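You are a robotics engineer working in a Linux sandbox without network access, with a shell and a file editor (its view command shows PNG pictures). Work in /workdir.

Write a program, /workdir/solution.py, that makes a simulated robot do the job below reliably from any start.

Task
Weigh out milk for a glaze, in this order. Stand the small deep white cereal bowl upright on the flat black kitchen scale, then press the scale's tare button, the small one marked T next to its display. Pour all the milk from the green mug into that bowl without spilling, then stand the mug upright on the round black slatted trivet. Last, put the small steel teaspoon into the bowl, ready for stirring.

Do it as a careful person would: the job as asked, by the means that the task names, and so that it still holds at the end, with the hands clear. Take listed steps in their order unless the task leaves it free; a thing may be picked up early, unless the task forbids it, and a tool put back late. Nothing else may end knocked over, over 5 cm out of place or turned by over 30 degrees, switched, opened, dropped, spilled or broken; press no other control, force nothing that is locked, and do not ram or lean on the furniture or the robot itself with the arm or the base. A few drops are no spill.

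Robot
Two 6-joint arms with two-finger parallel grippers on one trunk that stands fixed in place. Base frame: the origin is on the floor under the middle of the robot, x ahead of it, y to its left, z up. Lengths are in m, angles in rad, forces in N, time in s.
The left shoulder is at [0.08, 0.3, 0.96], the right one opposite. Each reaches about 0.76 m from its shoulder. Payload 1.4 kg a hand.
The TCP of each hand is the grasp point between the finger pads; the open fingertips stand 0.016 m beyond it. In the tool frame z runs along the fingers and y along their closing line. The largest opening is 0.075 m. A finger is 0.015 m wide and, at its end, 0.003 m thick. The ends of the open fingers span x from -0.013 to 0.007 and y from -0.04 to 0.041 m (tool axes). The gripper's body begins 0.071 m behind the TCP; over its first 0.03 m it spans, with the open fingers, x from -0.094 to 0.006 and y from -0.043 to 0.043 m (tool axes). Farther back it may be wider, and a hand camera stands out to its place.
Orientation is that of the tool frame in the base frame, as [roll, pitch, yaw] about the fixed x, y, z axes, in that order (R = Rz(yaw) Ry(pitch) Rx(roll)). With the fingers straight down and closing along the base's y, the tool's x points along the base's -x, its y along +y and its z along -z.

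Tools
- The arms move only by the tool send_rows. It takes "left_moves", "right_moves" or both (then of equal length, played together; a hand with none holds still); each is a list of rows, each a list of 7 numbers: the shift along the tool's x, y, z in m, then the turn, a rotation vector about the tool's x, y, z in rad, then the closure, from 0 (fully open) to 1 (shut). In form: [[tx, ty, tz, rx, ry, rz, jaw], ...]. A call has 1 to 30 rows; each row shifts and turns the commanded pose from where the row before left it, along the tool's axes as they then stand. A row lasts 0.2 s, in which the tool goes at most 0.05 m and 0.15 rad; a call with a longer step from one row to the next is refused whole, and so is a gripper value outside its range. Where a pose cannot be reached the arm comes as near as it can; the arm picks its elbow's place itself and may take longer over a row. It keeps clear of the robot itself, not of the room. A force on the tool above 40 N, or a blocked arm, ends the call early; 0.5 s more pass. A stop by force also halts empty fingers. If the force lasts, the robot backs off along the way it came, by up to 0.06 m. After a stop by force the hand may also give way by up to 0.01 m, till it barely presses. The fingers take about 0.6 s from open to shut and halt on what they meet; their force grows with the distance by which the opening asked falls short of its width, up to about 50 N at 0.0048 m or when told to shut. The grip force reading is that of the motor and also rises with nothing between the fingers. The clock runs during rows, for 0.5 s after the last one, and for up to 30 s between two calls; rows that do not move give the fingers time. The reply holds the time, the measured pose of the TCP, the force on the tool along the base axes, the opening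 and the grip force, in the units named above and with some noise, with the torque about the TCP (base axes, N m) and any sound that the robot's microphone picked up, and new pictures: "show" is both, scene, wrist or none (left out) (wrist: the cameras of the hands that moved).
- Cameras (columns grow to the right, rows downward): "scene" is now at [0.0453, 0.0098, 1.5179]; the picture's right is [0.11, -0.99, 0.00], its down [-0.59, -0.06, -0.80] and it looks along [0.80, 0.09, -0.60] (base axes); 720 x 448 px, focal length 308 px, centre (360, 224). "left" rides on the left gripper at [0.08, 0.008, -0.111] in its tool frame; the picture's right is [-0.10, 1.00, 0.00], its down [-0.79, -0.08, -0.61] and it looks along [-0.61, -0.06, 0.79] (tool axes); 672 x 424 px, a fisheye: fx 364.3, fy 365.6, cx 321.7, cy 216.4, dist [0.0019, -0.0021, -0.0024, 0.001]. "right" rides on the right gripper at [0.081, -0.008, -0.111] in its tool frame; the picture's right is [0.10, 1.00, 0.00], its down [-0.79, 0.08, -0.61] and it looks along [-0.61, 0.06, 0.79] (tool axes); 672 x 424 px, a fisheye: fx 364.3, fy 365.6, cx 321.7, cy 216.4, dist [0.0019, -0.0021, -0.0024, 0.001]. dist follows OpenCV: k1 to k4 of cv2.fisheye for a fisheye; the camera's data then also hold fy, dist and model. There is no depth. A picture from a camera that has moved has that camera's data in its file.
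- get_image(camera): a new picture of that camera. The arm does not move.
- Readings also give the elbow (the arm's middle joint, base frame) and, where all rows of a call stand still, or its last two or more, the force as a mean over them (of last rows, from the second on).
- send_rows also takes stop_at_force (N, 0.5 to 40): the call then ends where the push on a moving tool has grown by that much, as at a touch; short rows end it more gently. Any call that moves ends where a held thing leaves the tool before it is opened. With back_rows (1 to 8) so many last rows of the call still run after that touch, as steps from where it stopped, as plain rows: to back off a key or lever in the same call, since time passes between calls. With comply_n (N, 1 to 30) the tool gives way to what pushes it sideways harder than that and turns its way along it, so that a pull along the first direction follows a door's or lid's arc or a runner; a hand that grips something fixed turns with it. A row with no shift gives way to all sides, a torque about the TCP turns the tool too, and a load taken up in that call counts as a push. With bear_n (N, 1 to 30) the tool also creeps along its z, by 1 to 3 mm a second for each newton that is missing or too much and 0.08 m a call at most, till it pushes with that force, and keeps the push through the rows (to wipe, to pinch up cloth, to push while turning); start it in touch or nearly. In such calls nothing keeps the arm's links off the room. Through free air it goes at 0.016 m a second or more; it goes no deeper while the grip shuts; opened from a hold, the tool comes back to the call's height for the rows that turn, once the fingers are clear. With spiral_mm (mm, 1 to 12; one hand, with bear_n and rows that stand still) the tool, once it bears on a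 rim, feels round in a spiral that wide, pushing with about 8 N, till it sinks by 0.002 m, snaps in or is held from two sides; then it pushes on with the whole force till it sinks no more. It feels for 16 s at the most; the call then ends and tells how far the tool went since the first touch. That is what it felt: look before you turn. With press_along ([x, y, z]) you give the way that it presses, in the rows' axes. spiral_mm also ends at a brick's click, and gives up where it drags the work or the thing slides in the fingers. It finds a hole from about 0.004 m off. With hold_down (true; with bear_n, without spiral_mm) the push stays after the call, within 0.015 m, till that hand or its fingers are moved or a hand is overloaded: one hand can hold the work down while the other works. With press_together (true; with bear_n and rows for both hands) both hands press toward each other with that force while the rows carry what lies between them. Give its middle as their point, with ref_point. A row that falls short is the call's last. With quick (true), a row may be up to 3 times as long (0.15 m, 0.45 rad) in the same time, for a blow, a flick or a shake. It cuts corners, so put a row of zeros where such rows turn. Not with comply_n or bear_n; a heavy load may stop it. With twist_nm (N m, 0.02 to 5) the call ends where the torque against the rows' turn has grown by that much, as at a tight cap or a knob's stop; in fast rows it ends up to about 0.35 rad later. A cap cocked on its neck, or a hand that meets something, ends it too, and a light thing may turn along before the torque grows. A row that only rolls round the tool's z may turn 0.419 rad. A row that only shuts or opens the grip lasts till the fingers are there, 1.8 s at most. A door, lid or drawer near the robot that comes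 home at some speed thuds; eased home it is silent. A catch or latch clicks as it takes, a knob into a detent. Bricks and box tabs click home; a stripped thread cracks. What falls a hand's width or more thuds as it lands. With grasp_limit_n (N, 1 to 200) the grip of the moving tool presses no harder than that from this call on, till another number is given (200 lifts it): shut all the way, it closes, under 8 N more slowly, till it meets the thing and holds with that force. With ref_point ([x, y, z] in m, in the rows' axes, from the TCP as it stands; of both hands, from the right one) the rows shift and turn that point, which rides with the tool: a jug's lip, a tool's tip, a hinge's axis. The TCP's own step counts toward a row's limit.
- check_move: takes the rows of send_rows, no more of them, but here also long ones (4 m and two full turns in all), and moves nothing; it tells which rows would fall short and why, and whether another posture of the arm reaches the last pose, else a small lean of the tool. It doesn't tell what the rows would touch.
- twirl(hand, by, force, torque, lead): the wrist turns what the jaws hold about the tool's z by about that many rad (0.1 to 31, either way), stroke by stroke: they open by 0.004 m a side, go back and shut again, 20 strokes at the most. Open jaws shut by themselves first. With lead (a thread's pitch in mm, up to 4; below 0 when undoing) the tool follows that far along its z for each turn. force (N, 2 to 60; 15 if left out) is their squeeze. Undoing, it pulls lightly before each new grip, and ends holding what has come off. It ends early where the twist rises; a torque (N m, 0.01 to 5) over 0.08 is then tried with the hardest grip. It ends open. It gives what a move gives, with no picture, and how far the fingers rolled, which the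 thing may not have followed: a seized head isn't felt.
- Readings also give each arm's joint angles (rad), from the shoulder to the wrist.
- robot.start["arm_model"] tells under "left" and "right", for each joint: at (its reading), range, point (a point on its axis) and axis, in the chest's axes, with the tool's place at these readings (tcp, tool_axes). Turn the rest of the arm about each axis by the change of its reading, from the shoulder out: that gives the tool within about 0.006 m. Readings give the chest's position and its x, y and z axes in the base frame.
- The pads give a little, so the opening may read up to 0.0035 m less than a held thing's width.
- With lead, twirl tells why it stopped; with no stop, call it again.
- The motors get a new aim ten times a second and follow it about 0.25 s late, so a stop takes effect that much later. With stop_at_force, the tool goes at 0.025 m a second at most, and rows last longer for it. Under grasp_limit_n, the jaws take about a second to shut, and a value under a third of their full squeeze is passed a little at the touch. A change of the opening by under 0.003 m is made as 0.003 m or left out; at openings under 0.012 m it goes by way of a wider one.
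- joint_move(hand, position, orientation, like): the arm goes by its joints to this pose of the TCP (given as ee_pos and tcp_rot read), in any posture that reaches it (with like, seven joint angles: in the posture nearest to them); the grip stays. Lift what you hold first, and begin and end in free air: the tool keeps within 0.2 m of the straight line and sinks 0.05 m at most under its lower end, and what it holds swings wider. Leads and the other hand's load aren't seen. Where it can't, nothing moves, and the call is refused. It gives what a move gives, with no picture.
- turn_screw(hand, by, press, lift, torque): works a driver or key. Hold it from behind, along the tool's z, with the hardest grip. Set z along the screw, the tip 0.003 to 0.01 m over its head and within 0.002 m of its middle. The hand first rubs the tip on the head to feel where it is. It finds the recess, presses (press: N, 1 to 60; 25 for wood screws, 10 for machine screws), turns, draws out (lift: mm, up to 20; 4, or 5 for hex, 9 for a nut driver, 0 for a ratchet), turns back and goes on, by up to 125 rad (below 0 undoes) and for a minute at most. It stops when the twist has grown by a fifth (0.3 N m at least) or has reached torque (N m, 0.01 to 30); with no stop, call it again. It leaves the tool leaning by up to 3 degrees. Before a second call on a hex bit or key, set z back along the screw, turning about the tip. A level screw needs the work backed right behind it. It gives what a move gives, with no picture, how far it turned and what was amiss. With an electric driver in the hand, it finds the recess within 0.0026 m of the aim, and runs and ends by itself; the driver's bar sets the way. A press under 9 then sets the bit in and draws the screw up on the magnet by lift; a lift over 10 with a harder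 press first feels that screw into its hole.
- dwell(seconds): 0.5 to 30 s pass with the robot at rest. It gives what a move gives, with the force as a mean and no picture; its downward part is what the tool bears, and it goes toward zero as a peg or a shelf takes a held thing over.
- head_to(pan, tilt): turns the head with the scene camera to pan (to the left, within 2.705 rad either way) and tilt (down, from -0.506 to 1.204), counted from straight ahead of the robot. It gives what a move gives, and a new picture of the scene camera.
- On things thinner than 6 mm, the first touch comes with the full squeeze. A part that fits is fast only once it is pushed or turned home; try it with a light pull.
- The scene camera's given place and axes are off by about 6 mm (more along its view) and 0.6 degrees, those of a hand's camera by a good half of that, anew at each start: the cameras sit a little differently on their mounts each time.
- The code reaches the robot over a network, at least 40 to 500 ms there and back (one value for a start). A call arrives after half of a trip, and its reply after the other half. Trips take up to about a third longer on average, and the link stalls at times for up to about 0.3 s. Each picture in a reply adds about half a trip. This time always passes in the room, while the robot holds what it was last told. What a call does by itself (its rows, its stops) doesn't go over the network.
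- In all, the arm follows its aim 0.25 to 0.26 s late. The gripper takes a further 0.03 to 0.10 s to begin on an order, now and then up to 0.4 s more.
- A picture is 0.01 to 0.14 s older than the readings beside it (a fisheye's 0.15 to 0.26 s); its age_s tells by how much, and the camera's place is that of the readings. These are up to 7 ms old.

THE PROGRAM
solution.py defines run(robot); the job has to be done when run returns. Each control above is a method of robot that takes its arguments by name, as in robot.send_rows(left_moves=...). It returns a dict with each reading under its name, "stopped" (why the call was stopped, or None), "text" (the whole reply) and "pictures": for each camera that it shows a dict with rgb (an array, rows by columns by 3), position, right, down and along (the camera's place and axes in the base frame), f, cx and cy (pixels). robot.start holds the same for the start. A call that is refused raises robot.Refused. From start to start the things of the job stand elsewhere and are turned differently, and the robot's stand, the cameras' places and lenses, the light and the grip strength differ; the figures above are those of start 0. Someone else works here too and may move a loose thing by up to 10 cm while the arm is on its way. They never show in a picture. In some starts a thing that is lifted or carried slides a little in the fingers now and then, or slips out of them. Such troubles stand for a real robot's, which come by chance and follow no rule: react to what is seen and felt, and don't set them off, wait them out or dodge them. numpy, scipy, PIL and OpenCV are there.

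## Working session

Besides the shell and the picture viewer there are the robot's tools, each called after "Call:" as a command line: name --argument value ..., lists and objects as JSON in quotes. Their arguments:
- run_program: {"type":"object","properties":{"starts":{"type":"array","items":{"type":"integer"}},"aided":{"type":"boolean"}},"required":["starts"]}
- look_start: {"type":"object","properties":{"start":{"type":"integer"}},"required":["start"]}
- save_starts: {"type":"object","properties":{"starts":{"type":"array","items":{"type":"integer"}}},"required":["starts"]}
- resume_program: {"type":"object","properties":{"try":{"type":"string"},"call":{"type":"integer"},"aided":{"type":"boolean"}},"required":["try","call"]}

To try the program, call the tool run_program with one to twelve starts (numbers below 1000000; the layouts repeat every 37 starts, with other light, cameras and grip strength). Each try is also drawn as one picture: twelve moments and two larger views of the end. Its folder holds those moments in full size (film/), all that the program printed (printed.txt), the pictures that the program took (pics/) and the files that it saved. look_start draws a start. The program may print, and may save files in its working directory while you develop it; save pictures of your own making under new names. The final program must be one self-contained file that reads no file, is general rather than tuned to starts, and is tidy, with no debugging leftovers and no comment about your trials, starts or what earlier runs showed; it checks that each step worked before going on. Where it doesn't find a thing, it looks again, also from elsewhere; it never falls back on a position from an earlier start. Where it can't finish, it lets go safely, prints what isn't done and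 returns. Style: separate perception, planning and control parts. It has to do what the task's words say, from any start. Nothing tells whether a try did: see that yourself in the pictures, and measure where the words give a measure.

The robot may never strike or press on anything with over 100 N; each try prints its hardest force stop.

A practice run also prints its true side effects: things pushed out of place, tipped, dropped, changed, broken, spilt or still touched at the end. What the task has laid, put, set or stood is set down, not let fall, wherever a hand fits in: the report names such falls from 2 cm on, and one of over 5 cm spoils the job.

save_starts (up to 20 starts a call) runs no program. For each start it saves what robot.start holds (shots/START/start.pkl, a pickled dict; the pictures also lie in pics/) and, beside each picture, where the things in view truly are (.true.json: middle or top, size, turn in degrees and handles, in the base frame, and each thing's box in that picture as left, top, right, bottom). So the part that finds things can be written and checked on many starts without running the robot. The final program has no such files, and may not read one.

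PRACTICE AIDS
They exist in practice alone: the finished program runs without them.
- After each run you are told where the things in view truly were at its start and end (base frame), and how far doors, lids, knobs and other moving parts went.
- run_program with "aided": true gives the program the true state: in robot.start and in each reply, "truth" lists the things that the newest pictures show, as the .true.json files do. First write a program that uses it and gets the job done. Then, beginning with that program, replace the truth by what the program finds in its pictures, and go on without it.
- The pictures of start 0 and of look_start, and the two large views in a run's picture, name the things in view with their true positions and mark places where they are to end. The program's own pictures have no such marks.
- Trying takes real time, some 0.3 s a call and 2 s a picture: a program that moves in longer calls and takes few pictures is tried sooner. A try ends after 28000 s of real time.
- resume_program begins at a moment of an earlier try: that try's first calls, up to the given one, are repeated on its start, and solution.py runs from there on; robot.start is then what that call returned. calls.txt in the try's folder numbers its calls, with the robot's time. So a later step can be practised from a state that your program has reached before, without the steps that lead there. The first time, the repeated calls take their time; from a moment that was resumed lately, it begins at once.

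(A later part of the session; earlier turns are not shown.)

```bash
cd /workdir; ls; ls src dev; wc -l src/*; cat src/a_base.py
```

```text
__pycache__
ck
dev
pics
runs
shots
solution.py
src
start0
dev:
__pycache__
ba.py
build.sh
calib.py
calls.py
errm.py
exp.py
fing.py
h.py
harn.py
hooks.py
kin.py
lay.py
mk.sh
mont.py
ortho.py
pics.py
pourtest.py
pr.sh
showcmd.py
sol.py
sol_old.py
solution_018.py
spoonshape.py
src_old
t_cam.py
t_disp.py
t_fing.py
t_hand.py
t_in.py
t_j.py
t_j2.py
t_lag.py
t_plan.py
t_rest.py
t_rim.py
t_scene.py
t_sp0.py
t_sp2.py
t_sp3.py
t_spoon.py
t_view.py
tab.py
vis.py
x.py

src:
a_base.py
b_see.py
c_find.py
d_plan.py
e_ctl.py
f_job.py
  263 src/a_base.py
  462 src/b_see.py
  100 src/c_find.py
  384 src/d_plan.py
  166 src/e_ctl.py
  391 src/f_job.py
 1766 total
"""Weigh out milk for a glaze.

The left arm stands the bowl on the scale and presses tare. The right arm turns the mug until it can
take it by the handle, pours the milk and stands the mug on the trivet. The left arm then lays the
teaspoon into the bowl. Each step is checked, and begun afresh after a setback.

Parts: geometry, perception, planning, control, and the job that strings them together.
"""

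from itertools import product

import cv2
import numpy as np
from scipy.spatial.transform import Rotation

rad = np.radians
UP = np.array([0.0, 0.0, 1.0])
SIDES = ("left", "right")
OUTLINED = ("scale", "trivet", "bowl", "mug")

# Sizes of the things (m). A thing's frame lies in the middle of its foot.
TABLE_Z = 0.88
BOWL_R, BOWL_H = 0.075, 0.068
BOWL_WALL = np.array([[0.030, 0.0], [0.053, 0.018], [0.063, 0.032], [0.070, 0.050], [0.075, 0.068]])
SCALE_W, SCALE_D, SCALE_H = 0.169, 0.2195, 0.018
DISPLAY_AT, DISPLAY_W, DISPLAY_D = np.array([0.0, -0.0856, SCALE_H]), 0.0604, 0.025
BUTTON = np.array([0.055, -0.0858, 0.021])
MUG_R, MUG_H = 0.039, 0.095
MUG_HANDLE = np.array([[0.043, 0, 0.077], [0.052, 0, 0.083], [0.061, 0, 0.080], [0.068, 0, 0.071],
                       [0.072, 0, 0.058], [0.070, 0, 0.045], [0.064, 0, 0.034], [0.055, 0, 0.024],
                       [0.045, 0, 0.019]])
TRIVET_R, TRIVET_H = 0.090, 0.018
# Along the spoon, from the end of its handle to its tip: place, half width and height.
SPOON = 0.001 * np.array([[-70, 2, 2], [-62, 5, 2], [-40, 4.7, 3.5], [-20, 3.5, 7.5], [0, 2.5, 11], [18, 1.8, 13],
                          [24, 3, 12], [30, 10, 11], [38, 13.5, 10], [47, 14.5, 10], [56, 13, 10], [64, 9, 10],
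                          [70, 2, 10]])

# The hand, in tool axes.
FULL_OPENING = 0.075
FINGER_EDGE = 0.001 * np.array([[3, 24.5, -50], [3, 21, -40], [3, 12.6, -20], [3, 8.6, -10], [3, 6.2, 0],
                                [3, 3.7, 14], [3, 2.5, 17.5], [2, 0, 17.5], [-13, 0, 12], [-23, 0, 0],
                                [-35, 0, -20], [-46, 0, -36], [-50, 0, -50]])


class Setback(Exception):
    """Something did not go as planned, and the step has to be begun afresh."""


# ======================================================================================
# Geometry
# ======================================================================================

def norm(v):
    return float(np.linalg.norm(v))


def unit(v):
    return np.asarray(v, float) / norm(v)


def wrap(angle):
    return (angle + np.pi) % (2 * np.pi) - np.pi


def turn(vector):
    return Rotation.from_rotvec(vector).as_matrix()


def turn_of(matrix):
    return Rotation.from_matrix(matrix).as_rotvec()


def heading(angle):
    return np.array([np.cos(angle), np.sin(angle), 0.0])


def azimuth(v):
    return float(np.arctan2(v[1], v[0]))


def arc(radius, z, start, end, count, closed=False):
    a = np.linspace(start, end, count, endpoint=not closed)
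    return np.column_stack([radius * np.cos(a), radius * np.sin(a), np.full(count, z)])


def circle(radius, z, count):
    return arc(radius, z, 0, 2 * np.pi, count, closed=True)


def spread(points, count, closed=True):
    """Evenly spaced points along a polyline."""
    points = np.vstack([points, points[:1]]) if closed else np.asarray(points)
    s = np.r_[0, np.cumsum(np.linalg.norm(np.diff(points, axis=0), axis=1))]
    t = (np.arange(count) + 0.5) / count * s[-1]
    return np.column_stack([np.interp(t, s, column) for column in points.T])


def rounded_rectangle(width, depth, corner, z):
    signs = [(1, 1), (-1, 1), (-1, -1), (1, -1)]
    return np.vstack([arc(corner, z, k * np.pi / 2, (k + 1) * np.pi / 2, 7)
                      + [sx * (width / 2 - corner), sy * (depth / 2 - corner), 0]
                      for k, (sx, sy) in enumerate(signs)])


class Pose:
    """A rigid transform. Twists are six numbers in base axes: a turn, then a shift."""

    def __init__(self, p, R=None):
        self.p = np.array(p, float)
        self.R = np.eye(3) if R is None else np.array(R, float)

    def __matmul__(self, other):
        if isinstance(other, Pose):
            return Pose(self.p + self.R @ other.p, self.R @ other.R)
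        return np.asarray(other) @ self.R.T + self.p

    def inverse(self):
        return Pose(-self.R.T @ self.p, self.R.T)

    def shifted(self, shift):
        return Pose(self.p + shift, self.R)

    def turned(self, vector, about):
        Q = turn(vector)
        return Pose(about + Q @ (self.p - about), Q @ self.R)

    def twisted(self, twist):
        return Pose(self.p + twist[3:], turn(twist[:3]) @ self.R)

    def twist_to(self, other):
        return np.r_[turn_of(other.R @ self.R.T), other.p - self.p]

    def toward(self, other, share):
        return self.twisted(share * self.twist_to(other))

    @property
    def yaw(self):
        return azimuth(self.R[:, 0])

    @property
    def tilt(self):
        return float(np.arccos(np.clip(self.R[2, 2], -1, 1)))


def upright(p, yaw=0.0):
    return Pose(p, turn(UP * yaw))


def tool_at(p, bearing, pitch, roll=0.0, point=(0, 0, 0)):
    """The tool pose with `point` (tool axes) at p and the fingers along `bearing`, `pitch`
    below level. With no roll they close sideways and the camera hangs below them."""
    z = np.cos(pitch) * heading(bearing) - np.sin(pitch) * UP
    y = heading(bearing + np.pi / 2)
    R = np.column_stack([np.cross(y, z), y, z]) @ turn([0, 0, roll])
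    return Pose(p - R @ np.asarray(point, float), R)


def distance_to(name, pose, points):
    """How far points lie outside a thing, taken as a simple solid."""
    if name == "handle":
        return np.linalg.norm(points[..., None, :] - pose @ MUG_HANDLE, axis=-1).min(-1) - 0.007
    x, y, z = np.moveaxis(pose.inverse() @ points, -1, 0)
    if name == "scale":
        aside, top = np.maximum(np.abs(x) - SCALE_W / 2, np.abs(y) - SCALE_D / 2), SCALE_H
    elif name == "bowl":
        aside, top = np.hypot(x, y) - np.interp(z, BOWL_WALL[:, 1], BOWL_WALL[:, 0]), BOWL_H
    elif name == "trivet":
        aside, top = np.hypot(x, y) - TRIVET_R, TRIVET_H
    elif name == "mug":
        aside, top = np.hypot(x, y) - MUG_R, MUG_H
    else:
        aside, top = np.hypot(np.maximum(np.abs(x) - 0.056, 0), y) - SPOON[:, 1].max(), SPOON[:, 2].max()
    beyond = np.maximum(z - top, -z)
    return np.where((aside > 0) & (beyond > 0), np.hypot(aside, beyond), np.maximum(aside, beyond))


class Kinematics:
    """Closed-form model of one arm, with its measures taken from the robot's own arm model."""

    MOVING = [0, 1, 3, 4, 5, 6]

    def __init__(self, start, side):
        model = start["arm_model"][side]
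        at, points, self.limits = (np.array(model[key])[self.MOVING] for key in ("at", "point", "range"))
        self.sign = 1 if side == "left" else -1
        self.base = np.array(start["chest position"]) + [points[0, 0], points[0, 1], points[1, 2]]
        upper, fore = points[2] - points[1], points[3] - points[2]
        self.offset = norm((points[1] - points[0])[:2])
        self.upper, self.fore = norm(upper), norm(fore)
        self.straight = at[2] - np.arccos(unit(upper) @ unit(fore))
        in_tool = (points - model["tcp"]) @ np.array(model["tool_axes"]).T
        self.wrist = np.array([in_tool[5, 0], 0.0, in_tool[4, 2]])
        self.link = in_tool[4, 2] - in_tool[3, 2]

    def chain(self, q):
        """Shoulder, elbow, wrist joint and wrist centre, then the tool's pose."""
        out = heading(-self.sign * q[0])
        pitch = q[1] + q[2] + q[3]

        def leaning(angle):
            return np.sin(angle) * out + np.cos(angle) * UP

        joints = self.base + np.cumsum([self.offset * out, self.upper * leaning(q[1]),
                                        self.fore * leaning(q[1] + q[2] - self.straight),
                                        self.link * leaning(pitch)], axis=0)
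        swing, roll = self.sign * (q[4] - np.pi / 2), -self.sign * q[5]
        z = np.cos(swing) * leaning(pitch) + np.sin(swing) * np.array([-out[1], out[0], 0.0])
        x = leaning(pitch + np.pi / 2)
        y = np.cross(z, x)
        c, s = np.cos(roll), np.sin(roll)
        R = np.column_stack([c * x + s * y, c * y - s * x, z])
        return joints, Pose(joints[3] - R @ self.wrist, R)

    def pose(self, q):
        return self.chain(q)[1]

    def solve(self, pose):
        """The joint angles, and how much farther the arm could stretch (below 0: out of reach)."""
        centre = pose @ self.wrist - self.base
        bearing = azimuth(centre)
        out, side = heading(bearing), heading(bearing + np.pi / 2)
        z = pose.R[:, 2]
        pitch = wrap(np.arctan2(z @ out, z[2]) - np.pi / 2) + np.pi / 2
        swing = np.arcsin(np.clip(z @ side, -1, 1))
        r = centre @ out - self.offset - self.link * np.sin(pitch)
        h = centre[2] - self.link * np.cos(pitch)
        span = np.hypot(r, h)
        bend = np.arccos(np.clip((span ** 2 - self.upper ** 2 - self.fore ** 2)
                                 / (2 * self.upper * self.fore), -1, 1))
        lift = np.arctan2(r, h) - np.arctan2(self.fore * np.sin(bend), self.upper + self.fore * np.cos(bend))
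        x = np.cos(pitch) * out - np.sin(pitch) * UP
        roll = np.arctan2(z @ np.cross(x, pose.R[:, 0]), pose.R[:, 0] @ x)
        q = np.array([-self.sign * bearing, lift, bend + self.straight, pitch - lift - bend - self.straight,
                      np.pi / 2 + self.sign * swing, -self.sign * roll])
        return q, self.upper + self.fore - span

    def room(self, q):
        """The least angle that is left to a joint's end."""
        return min(np.min(q - self.limits[:, 0]), np.min(self.limits[:, 1] - q))

    def jacobian(self, q):
        joints, tool = self.chain(q)
        out = heading(-self.sign * q[0])
        side = np.array([-out[1], out[0], 0.0])
        pitch = q[1] + q[2] + q[3]
        axes = np.array([-self.sign * UP, side, side, side,
                         self.sign * (np.sin(pitch) * UP - np.cos(pitch) * out), -self.sign * tool.R[:, 2]])
        origins = np.vstack([self.base, joints, joints[3]])
        return np.vstack([axes.T, np.cross(axes, tool.p - origins).T])

    def bearing(self, p):
        return azimuth(p - self.base)

    def distance(self, p):
        return norm((p - self.base)[:2])


def read_pose(reply, side):
    return Pose(reply[side + "_ee_pos"], Rotation.from_euler("xyz", reply[side + "_tcp_rot"]).as_matrix())


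def read_joints(reply, side):
    return np.array(reply[side + "_joint angles"])[Kinematics.MOVING]
```

```bash
cd /workdir; cat src/b_see.py
```

```text
# ======================================================================================
# Perception
# ======================================================================================

class Camera:
    """A pinhole or fisheye camera; the pose's axes are right, down and along."""

    def __init__(self, data, pose=None):
        self.data = data
        if pose is None:
            u, _, vt = np.linalg.svd(np.column_stack([data["right"], data["down"], data["along"]]))
            pose = Pose(data["position"], u @ vt)
        self.pose = pose
        self.focal = np.array([data["f"], data.get("fy", data["f"])])
        self.fisheye = data.get("model") == "fisheye"
        self.centre = np.array([data["cx"], data["cy"]]) - (0.0 if self.fisheye else 0.5)

    def at(self, pose):
        return Camera(self.data, pose)

    def project(self, points):
        v = (points - self.pose.p) @ self.pose.R
        if not self.fisheye:
            return v[..., :2] / np.maximum(v[..., 2:], 0.02) * self.focal + self.centre
        r = np.maximum(np.hypot(v[..., 0], v[..., 1]), 1e-9)
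        angle = np.arctan2(r, v[..., 2])
        bent = angle * np.polyval([*self.data["dist"][::-1], 1.0], np.minimum(angle, 1.3) ** 2)
        return v[..., :2] * (bent / r)[..., None] * self.focal + self.centre

    def pixels_per_metre(self, points):
        return self.focal[0] / np.linalg.norm(points - self.pose.p, axis=-1)


def sample(image, pixels, border=cv2.BORDER_REPLICATE):
    grid = np.ascontiguousarray(pixels, np.float32).reshape(-1, pixels.shape[-2], 2)
    values = cv2.remap(image, grid, None, cv2.INTER_LINEAR, borderMode=border)
    return values.reshape(pixels.shape[:-1] + image.shape[2:])


class Picture:
    """A picture, with maps in which each kind of thing stands out from the wooden top."""

    def __init__(self, data, source):
        self.source = source
        self.camera = self.nominal = Camera(data)
        self.rgb = cv2.GaussianBlur(data["rgb"].astype(np.float32), (0, 0), 0.8)
        red, green, blue = cv2.split(np.log(self.rgb + 12))
        self.maps = {"grey": blue - 1.15 * red, "dark": -0.6 * red, "white": 1.5 * blue - red,
                     "green": 2 * green - 2.3 * red, "bright": 0.6 * green, "steel": blue - 1.65 * red,
                     "glaze": np.minimum(green - red + 0.1, green - blue - 0.2)}
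        self.free = np.ones(red.shape, np.float32)

    def hide(self, hulls):
        """Leave out of account what lies within these point sets (in pixels)."""
        covered = np.zeros(self.free.shape, np.uint8)
        for pixels in hulls:
            cv2.fillConvexPoly(covered, cv2.convexHull(np.clip(pixels, -3000, 3000).astype(np.int32)), 1)
        self.free = 1.0 - cv2.dilate(covered, np.ones((7, 7), np.uint8)).astype(np.float32)

    def sees(self, pixels):
        return sample(self.free, pixels, cv2.BORDER_CONSTANT) > 0.99

    def values(self, kind, points):
        """A map's values at points in the base frame, and whether they are in view."""
        pixels = self.camera.project(points)
        return sample(self.maps[kind], pixels), self.sees(pixels)

    def contrast(self, kind, pixels, normals, gap):
        """How much more of this kind the inside of each outline point shows than the outside."""
        inner, outer = pixels - gap * normals, pixels + gap * normals
        step = sample(self.maps[kind], inner) - sample(self.maps[kind], outer)
        return np.clip(step, -0.6, 0.6) * (self.sees(inner) & self.sees(outer))

    def edges(self, kind, pixels, normals, reach):
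        """Along each normal, the distance to the best edge within `reach` pixels, and whether there is one."""
        offsets = np.arange(-reach - 4, reach + 4.01, 0.5)
        line = pixels[:, None] + normals[:, None] * offsets[:, None]
        values, seen = sample(self.maps[kind], line), self.sees(line)
        steps = (values[:, 4:-12] - values[:, 12:-4]) * (seen[:, 4:-12] & seen[:, 12:-4])
        offsets = offsets[8:-8]
        best = np.argmax(steps * (1 - 0.3 * (offsets / reach) ** 2), axis=1)
        rows = np.arange(len(pixels))
        colours = sample(self.rgb, line)[rows[:, None], best[:, None] + np.arange(2, 15)]
        span = colours[:, 0] - colours[:, -1]
        mix = np.einsum("nkc,nc->nk", colours - colours[:, -1:], span) / (np.sum(span ** 2, 1)[:, None] + 1e-6)
        return offsets[best] + 0.5 * (np.clip(mix, 0, 1).sum(1) - 6.5), steps[rows, best] > 0.15


class Outline:
    """A closed curve on a thing, the kind of map that is high inside it, and how far the visible
    edge lies outside it (for the middle line of a round bar)."""

    def __init__(self, points, kind, swell=0.0, used=None):
        self.points, self.kind, self.swell = points, kind, swell
        self.used = np.ones(len(points), bool) if used is None else used

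    def seen(self, camera, points):
        """Pixels and outward normals, given the curve's points in the base frame."""
        pixels = camera.project(points)
        along = np.roll(pixels, -1, axis=-2) - np.roll(pixels, 1, axis=-2)
        normals = along[..., ::-1] * [1, -1] / (np.linalg.norm(along, axis=-1, keepdims=True) + 1e-9)
        outward = np.sum(normals * (pixels - pixels.mean(-2, keepdims=True)), axis=(-1, -2), keepdims=True)
        normals = normals * np.sign(outward)
        return pixels + normals * self.swell * camera.pixels_per_metre(points)[..., None], normals


def outlines(name, eye):
    """The outlines of a thing in its own frame, as they show from `eye` (in that frame).
    Level outlines are left out where they are seen too nearly edge on."""
    if name == "mug":
        facing = azimuth(eye)
        half = np.arccos(MUG_R / max(norm(eye[:2]), 1.05 * MUG_R))
        foot = arc(MUG_R - 0.003, 0.002, facing - half, facing + half, 21)
        wall = arc(MUG_R, 0.008, facing - half, facing + half, 2)
        rim = arc(MUG_R + 0.0003, MUG_H, facing + half, facing - half, 21)
        return [Outline(spread(np.vstack([foot, wall[1:], rim, wall[:1]]), 72), "green")]
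    if name == "bowl":
        rim = Outline(circle(BOWL_R - 0.002, BOWL_H - 0.0005, 64), "white", 0.002)
        return [rim] if eye[2] - BOWL_H > 0.14 * norm(eye[:2]) else []
    if eye[2] - SCALE_H < 0.25 * norm(eye[:2]):
        return []
    if name == "trivet":
        return [Outline(circle(TRIVET_R - 0.004, TRIVET_H - 0.0035, 64), "grey", 0.004)]
    plate = rounded_rectangle(SCALE_W - 0.002, SCALE_D - 0.002, 0.019, SCALE_H - 0.001)
    display = rounded_rectangle(DISPLAY_W, DISPLAY_D, 0.0005, 0.0) + DISPLAY_AT
    return [Outline(spread(plate, 80), "grey", 0.001), Outline(spread(display, 28), "bright")]


def finger_outlines(opening):
    """The fingers as their own camera sees them, in tool axes."""
    loop = spread(FINGER_EDGE, 44) + [0, opening / 2, 0]
    return [Outline(loop * [1, sign, 1], "dark", used=loop[:, 2] > -0.042) for sign in (1, -1)]


def placed(points, places, yaws):
    """Copies of a set of points, one for each upright pose."""
    c, s = np.cos(yaws)[:, None], np.sin(yaws)[:, None]
    x, y, z = points.T
    return places[:, None] + np.stack([c * x - s * y, s * x + c * y, z + 0 * c], axis=-1)


def table_grid(region, step):
    """Points on the table within a region (x from, x to, y from, y to), as rows and columns."""
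    xs, ys = np.arange(region[0], region[1], step), np.arange(region[2], region[3], step)
    return np.stack(np.meshgrid(xs, ys, [TABLE_Z], indexing="ij"), axis=-1)[:, :, 0]


def region_round(p, reach):
    return p[0] - reach, p[0] + reach, p[1] - reach, p[1] + reach


class Belief:
    """A Kalman filter over where the things are and how far the cameras and hands lie from where
    they are read. Every picture corrects all of it, by the edges of the things in view."""

    RESTING = np.array([1e-4, 1e-4, 1e-4, 0.02, 0.02, 2e-4])
    HELD = np.array([0.1, 0.1, 0.1, 0.005, 0.005, 0.005])
    DRIFT = np.array([0.004] * 3 + [0.0013] * 3)
    SUPPORTED = 0.5

    def __init__(self, link):
        self.link = link
        self.kinematics = {side: Kinematics(link.reply, side) for side in SIDES}
        spreads = {"scene": [0.011] * 3 + [0.007] * 3}
        for side in SIDES:
            spreads[side] = [0.022] * 6 + [0.04] * 3 + [0.015] * 3 + [0.003] * 3
            spreads[side + " drift"] = self.DRIFT
            spreads[side + " camera"] = [0.007] * 3 + [0.004] * 3
        spreads.update({name: self.RESTING for name in (*OUTLINED, "spoon")})
        ends = np.cumsum([len(s) for s in spreads.values()])
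        self.block = {name: slice(end - len(s), end) for (name, s), end in zip(spreads.items(), ends)}
        self.mean = np.zeros(ends[-1])
        self.cov = np.diag(np.concatenate(list(spreads.values())) ** 2)
        self.anchor, self.carrier, self.last_joints = {}, {}, {}

    # ---- the hands

    def drift_kept(self, side, q):
        """The share of the hand's unexplained error at the last picture that still holds at q."""
        last = self.last_joints.get(side)
        return 0.0 if last is None else np.exp(-norm(q - last) ** 2 / 0.6)

    def hand_errors(self, side, q, R):
        """The matrix that takes the state to the twist from a hand's reading to its true pose:
        offsets of the joints, their flex, offsets of the tool, and a drift."""
        J = self.kinematics[side].jacobian(q)
        matrix = np.zeros((6, len(self.mean)))
        matrix[:, self.block[side]] = np.hstack([J, -J[:, 1:4] * J[5, 1:4], np.kron(np.eye(2), R)])
        matrix[:, self.block[side + " drift"]] = np.eye(6) * self.drift_kept(side, q)
        return matrix

    def present_errors(self, side):
        return self.hand_errors(side, read_joints(self.link.reply, side), read_pose(self.link.reply, side).R)

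    def hand(self, side):
        return read_pose(self.link.reply, side).twisted(self.present_errors(side) @ self.mean)

    def camera(self, picture):
        """The true camera of a picture, and how its twist depends on the state: by way of
        its mount, and by way of the hand that carries it."""
        side, pose = picture.source, picture.nominal.pose
        by_mount, by_hand = np.zeros((2, 6, len(self.mean)))
        by_mount[:, self.block["scene" if side == "scene" else side + " camera"]] = np.kron(np.eye(2), pose.R)
        pose = pose.twisted(by_mount @ self.mean)
        if side != "scene":
            read = read_pose(self.link.reply, side)
            pose = self.hand(side) @ read.inverse() @ pose
            by_hand = self.present_errors(side)
            by_hand[3:] += np.cross(by_hand[:3].T, pose.p - read.p).T
        return picture.nominal.at(pose), by_mount, by_hand

    # ---- the things

    def knows(self, name):
        return name in self.anchor

    def resting(self):
        return [name for name in self.anchor if name not in self.carrier]

    def carried(self, side):
        return next((name for name, carrier in self.carrier.items() if carrier == side), None)

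    def in_hand(self, name):
        """A held thing's pose in tool axes."""
        return Pose(np.zeros(3)).twisted(self.mean[self.block[name]]) @ self.anchor[name]

    def thing(self, name):
        if name in self.carrier:
            return self.hand(self.carrier[name]) @ self.in_hand(name)
        return self.anchor[name].twisted(self.mean[self.block[name]])

    def thing_errors(self, name):
        """How a thing's twist depends on the state, and the point about which it turns."""
        if name not in self.carrier:
            return np.eye(len(self.mean))[self.block[name]], self.thing(name).p
        hand, matrix = self.hand(self.carrier[name]), self.present_errors(self.carrier[name])
        matrix[:, self.block[name]] = np.kron(np.eye(2), hand.R)
        return matrix, hand.p

    def put(self, name, pose, carrier=None):
        """Start a thing's estimate afresh, at rest or in a hand."""
        block, spreads = self.block[name], self.RESTING + [0, 0, 0.2 * (name == "scale"), 0, 0, 0]
        self.forget(name)
        if carrier:
            self.carrier[name], pose, spreads = carrier, self.hand(carrier).inverse() @ pose, self.HELD
        self.anchor[name] = pose
        self.mean[block] = self.cov[block, :] = self.cov[:, block] = 0
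        self.cov[block, block] = np.diag(spreads ** 2)

    def forget(self, name):
        self.anchor.pop(name, None)
        self.carrier.pop(name, None)

    def turn_to(self, name, yaw):
        self.anchor[name] = upright(self.anchor[name].p, yaw)

    def loosen(self, name):
        """Allow for a held thing having slid in the fingers."""
        self.cov[self.block[name], self.block[name]] += np.diag(self.HELD ** 2)

    def height_under(self, p):
        """The height of what a thing at p would stand on."""
        for name, height in (("scale", SCALE_H), ("trivet", TRIVET_H)):
            if self.knows(name) and distance_to(name, self.thing(name), np.r_[p[:2], TABLE_Z + height / 2]) < 0:
                return TABLE_Z + height
        return TABLE_Z

    def gaps(self, points, ignore=()):
        """How far points lie from the table and from the things on it."""
        gaps = np.ones(points.shape[:-1]) if "table" in ignore else points[..., 2] - TABLE_Z
        for name in self.resting():
            for part in {name, "handle" if name == "mug" else name} - set(ignore):
                gaps = np.minimum(gaps, distance_to(part, self.thing(name), points))
        return gaps

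    def unhidden(self, points, eye, names, behind=0.0):
        """Whether the line of sight to each point, drawn on behind it, misses these things."""
        toward = (eye - points) / np.linalg.norm(eye - points, axis=-1, keepdims=True)
        rays = points[..., None, :] + np.arange(-behind, 0.2, 0.006)[:, None] * toward[..., None, :]
        clear = np.ones(points.shape[:-1], bool)
        for name in filter(self.knows, names):
            clear &= distance_to(name, self.thing(name), rays).min(-1) > 0.003
        return clear

    # ---- taking in a picture

    def take(self, source):
        """The newest picture of a camera, with the robot's own parts masked."""
        picture = Picture(self.link.reply["pictures"][source], source)
        for side in SIDES:
            q, block = read_joints(self.link.reply, side), self.block[side + " drift"]
            kept = self.drift_kept(side, q)
            self.mean[block] *= kept
            self.cov[block, :] *= kept
            self.cov[:, block] *= kept
            self.cov[block, block] += np.diag((1.02 - kept ** 2) * self.DRIFT ** 2)
            self.last_joints[side] = q
        self.mask_robot(picture)
        return picture

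    def mask_robot(self, picture):
        picture.camera = camera = self.camera(picture)[0]
        ball = np.vstack([np.eye(3), -np.eye(3)])
        finger = np.vstack([spread(FINGER_EDGE, 40), [[0.004, 0.027, -0.054], [0.004, 0.026, -0.07]]])
        body = np.array(list(product((-0.094, 0.006), (-0.06, 0.06), (-0.066, -0.085))))
        parts = []
        for side in SIDES if picture.source == "scene" else [picture.source]:
            hand, shift = self.hand(side), [0, self.link.reply[side + "_opening"] / 2, 0]
            parts += [hand @ ((finger + shift) * [1, sign, 1]) for sign in (1, -1)] + [hand @ body]
            if picture.source == "scene":
                joints = self.kinematics[side].chain(read_joints(self.link.reply, side))[0]
                joints = np.vstack([joints, hand @ [[-0.044, 0, -0.1], [0.085, 0, -0.115]]])
                parts += [np.vstack([a + r * ball, b + r * ball])
                          for a, b, r in zip(joints, joints[1:], (0.06, 0.06, 0.055, 0.045, 0.022))]
        picture.hide([camera.project(part) for part in parts])

    def curves(self, picture, name):
        """A thing's outlines, or the fingers', each with its points in the base frame."""
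        if name == "fingers":
            hand = self.hand(picture.source)
            return [(o, hand @ o.points) for o in finger_outlines(self.link.reply[picture.source + "_opening"])]
        pose = self.thing(name)
        return [(o, pose @ o.points) for o in outlines(name, pose.inverse() @ picture.camera.pose.p)]

    def measure(self, picture, name, reach):
        """Edge misfits (in standard deviations) with their gradients, and the number of points in view."""
        camera, by_mount, by_hand = self.camera(picture)
        picture.camera = camera
        misfits, gradients, in_view = [np.zeros(0)], [np.zeros((0, len(self.mean)))], 0
        for outline, points in self.curves(picture, name):
            pixels, normals = outline.seen(camera, points)
            offsets, found = picture.edges(outline.kind, pixels, normals, reach)
            visible = outline.used & picture.sees(pixels - 3 * normals) & picture.sees(pixels + 3 * normals)
            visible &= self.unhidden(points, camera.pose.p, {"bowl", "mug"} - {name})
            in_view += visible.sum()
            keep = found & visible
            if not keep.any():
                continue
            points, normals = points[keep], normals[keep]
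            moves = camera.project(points + 1e-5 * np.eye(3)[:, None]) - camera.project(points)
            g = np.einsum("knc,nc->nk", moves, normals) / 1e-5
            rows = -np.hstack([np.cross(points - camera.pose.p, g), g])
            if name == "fingers":
                rows, model_error = rows @ by_mount, 0.0002
            else:
                by_thing, pivot = self.thing_errors(name)
                rows = rows @ (by_mount + by_hand) + np.hstack([np.cross(points - pivot, g), g]) @ by_thing
                model_error = 0.0006
            deviation = np.hypot(0.5, model_error * camera.pixels_per_metre(points))
            misfits.append(offsets[keep] / deviation)
            gradients.append(rows / deviation[:, None])
        return np.concatenate(misfits), np.vstack(gradients), in_view

    def support(self, picture, name):
        """The share of a thing's visible outline that lies on edges, or None if too little is in view."""
        misfits, _, in_view = self.measure(picture, name, 3)
        return np.sum(np.abs(misfits) < 2) / in_view if in_view >= 20 else None

    def align(self, picture, names, by, block):
        """Turn the camera, by way of one block of the state, until the outlines lie near their edges."""
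        camera, variances = picture.camera, np.diag(by @ self.cov @ by.T)
        steps = np.arange(0, min(2.5 * np.sqrt(variances[:3].sum() / 3 + variances[3:].sum() / 0.06), 0.14), 0.01)
        steps = np.r_[-steps[:0:-1], steps]
        turns = np.array(sorted(product(steps, steps, [0.0]), key=norm)) @ camera.pose.R.T
        scores = np.zeros(len(turns))
        for name in names:
            for outline, points in self.curves(picture, name):
                pixels, normals = outline.seen(camera, points)
                moved = camera.project(points - np.cross(turns[:, None], points - camera.pose.p))
                scores += picture.contrast(outline.kind, pixels + moved - camera.project(points), normals, 4) @ outline.used
        self.mean[block] += np.linalg.lstsq(by[:, block], np.r_[turns[np.argmax(scores)], 0, 0, 0], rcond=None)[0]

    def fit(self, picture, names, reaches=(10, 6, 3, 3), align=None):
        """One filter update from the edges of these things. Those that do not lie where they were
        believed to are left out; returns the support of each."""
        prior, information = self.mean.copy(), np.linalg.inv(self.cov)
        supports, names = {}, list(names)
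        while names:
            if align:
                self.align(picture, names, *align)
            for reach in reaches:
                parts = [self.measure(picture, name, reach) for name in names]
                misfit, H = np.concatenate([p[0] for p in parts]), np.vstack([p[1] for p in parts])
                step = np.zeros(len(prior))
                for width in (reach, reach / 2, reach / 3):
                    weight = 0.2 / (1 + ((misfit - H @ step) / width) ** 2)
                    normal = information + H.T @ (H * weight[:, None])
                    step = np.linalg.solve(normal, H.T @ (weight * misfit) - information @ (self.mean - prior))
                self.mean += step
            supports.update({name: self.support(picture, name) for name in names})
            worst = min(names, key=lambda name: -1 if supports[name] is None else supports[name])
            if (supports[worst] or 0) >= self.SUPPORTED:
                self.cov = np.linalg.inv(normal)
                self.cov = (self.cov + self.cov.T) / 2
                break
            names = [name for name in names if name != worst and supports[name] is not None]
            self.mean = prior.copy()
            picture.camera = self.camera(picture)[0]
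        picture.camera = self.camera(picture)[0]
        return supports

    def fit_fingers(self, picture):
        """Learn how a hand's camera sits on its mount from the fingers in its picture."""
        picture.hide([])
        self.fit(picture, ["fingers"], align=(self.camera(picture)[1], self.block[picture.source + " camera"]))
        self.mask_robot(picture)

    def update(self, picture):
        """Take in all things that a picture shows; returns the support of each."""
        held = [name for name in OUTLINED if name in self.carrier]
        resting = [name for name in OUTLINED if name in self.resting()]
        if picture.source == "scene":
            return self.fit(picture, held + resting)
        supports = self.fit(picture, held, (30, 18, 10, 6, 3, 3))
        by_hand = self.camera(picture)[2], self.block[picture.source + " drift"]
        return {**supports, **self.fit(picture, resting, (14, 10, 6, 3, 3), align=by_hand)}

    # ---- finding a thing anew

    def search(self, picture, name, region):
        """The poses on the table, within a region, at which a thing's outlines show best."""
        camera, step = picture.camera, 0.012 if name == "scale" else 0.008
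        places = table_grid(region, step).reshape(-1, 3)
        eyes = camera.pose.p - places
        gap = max(2.0, 0.7 * step * camera.pixels_per_metre(places.mean(0)))
        if name == "scale":
            yaws = np.outer(np.arange(0, 2 * np.pi, rad(10)), np.ones(len(places)))
        else:
            yaws = np.arctan2(eyes[:, 1], eyes[:, 0])[None]
        scores = np.zeros(yaws.shape)
        for outline in outlines(name, np.array([norm(eyes.mean(0)[:2]), 0, eyes[0, 2]])):
            kind = "dark" if name == "trivet" else outline.kind
            for score, yaw in zip(scores, yaws):
                points = placed(outline.points[::2], places, yaw)
                score += picture.contrast(kind, *outline.seen(camera, points), gap).sum(1)
        best, poses = scores.max(0), []
        for _ in range(3):
            k = np.argmax(best)
            poses.append(upright(places[k], yaws[np.argmax(scores[:, k]), k]))
            best = np.where(np.linalg.norm(places - places[k], axis=1) < 0.04, -np.inf, best)
        return poses

    def locate(self, picture, name, region):
        """Find a thing anew within a region. Nothing changes if it does not show there."""
        if name == "spoon":
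            pose = find_spoon(self, picture, region)
            if pose:
                self.put(name, pose)
            return pose is not None
        before = self.mean.copy(), self.cov.copy(), dict(self.anchor)
        for pose in self.search(picture, name, region):
            sight = picture.camera.pose.p - pose.p
            raised = pose.shifted(sight / sight[2] * SCALE_H)
            stacked = name in ("bowl", "mug") and self.height_under(raised.p) > TABLE_Z
            self.put(name, raised if stacked else pose)
            if (self.fit(picture, [name])[name] or 0) >= self.SUPPORTED + 0.1:
                return True
            self.mean, self.cov, self.anchor = before[0].copy(), before[1].copy(), dict(before[2])
            picture.camera = self.camera(picture)[0]
        return False
```

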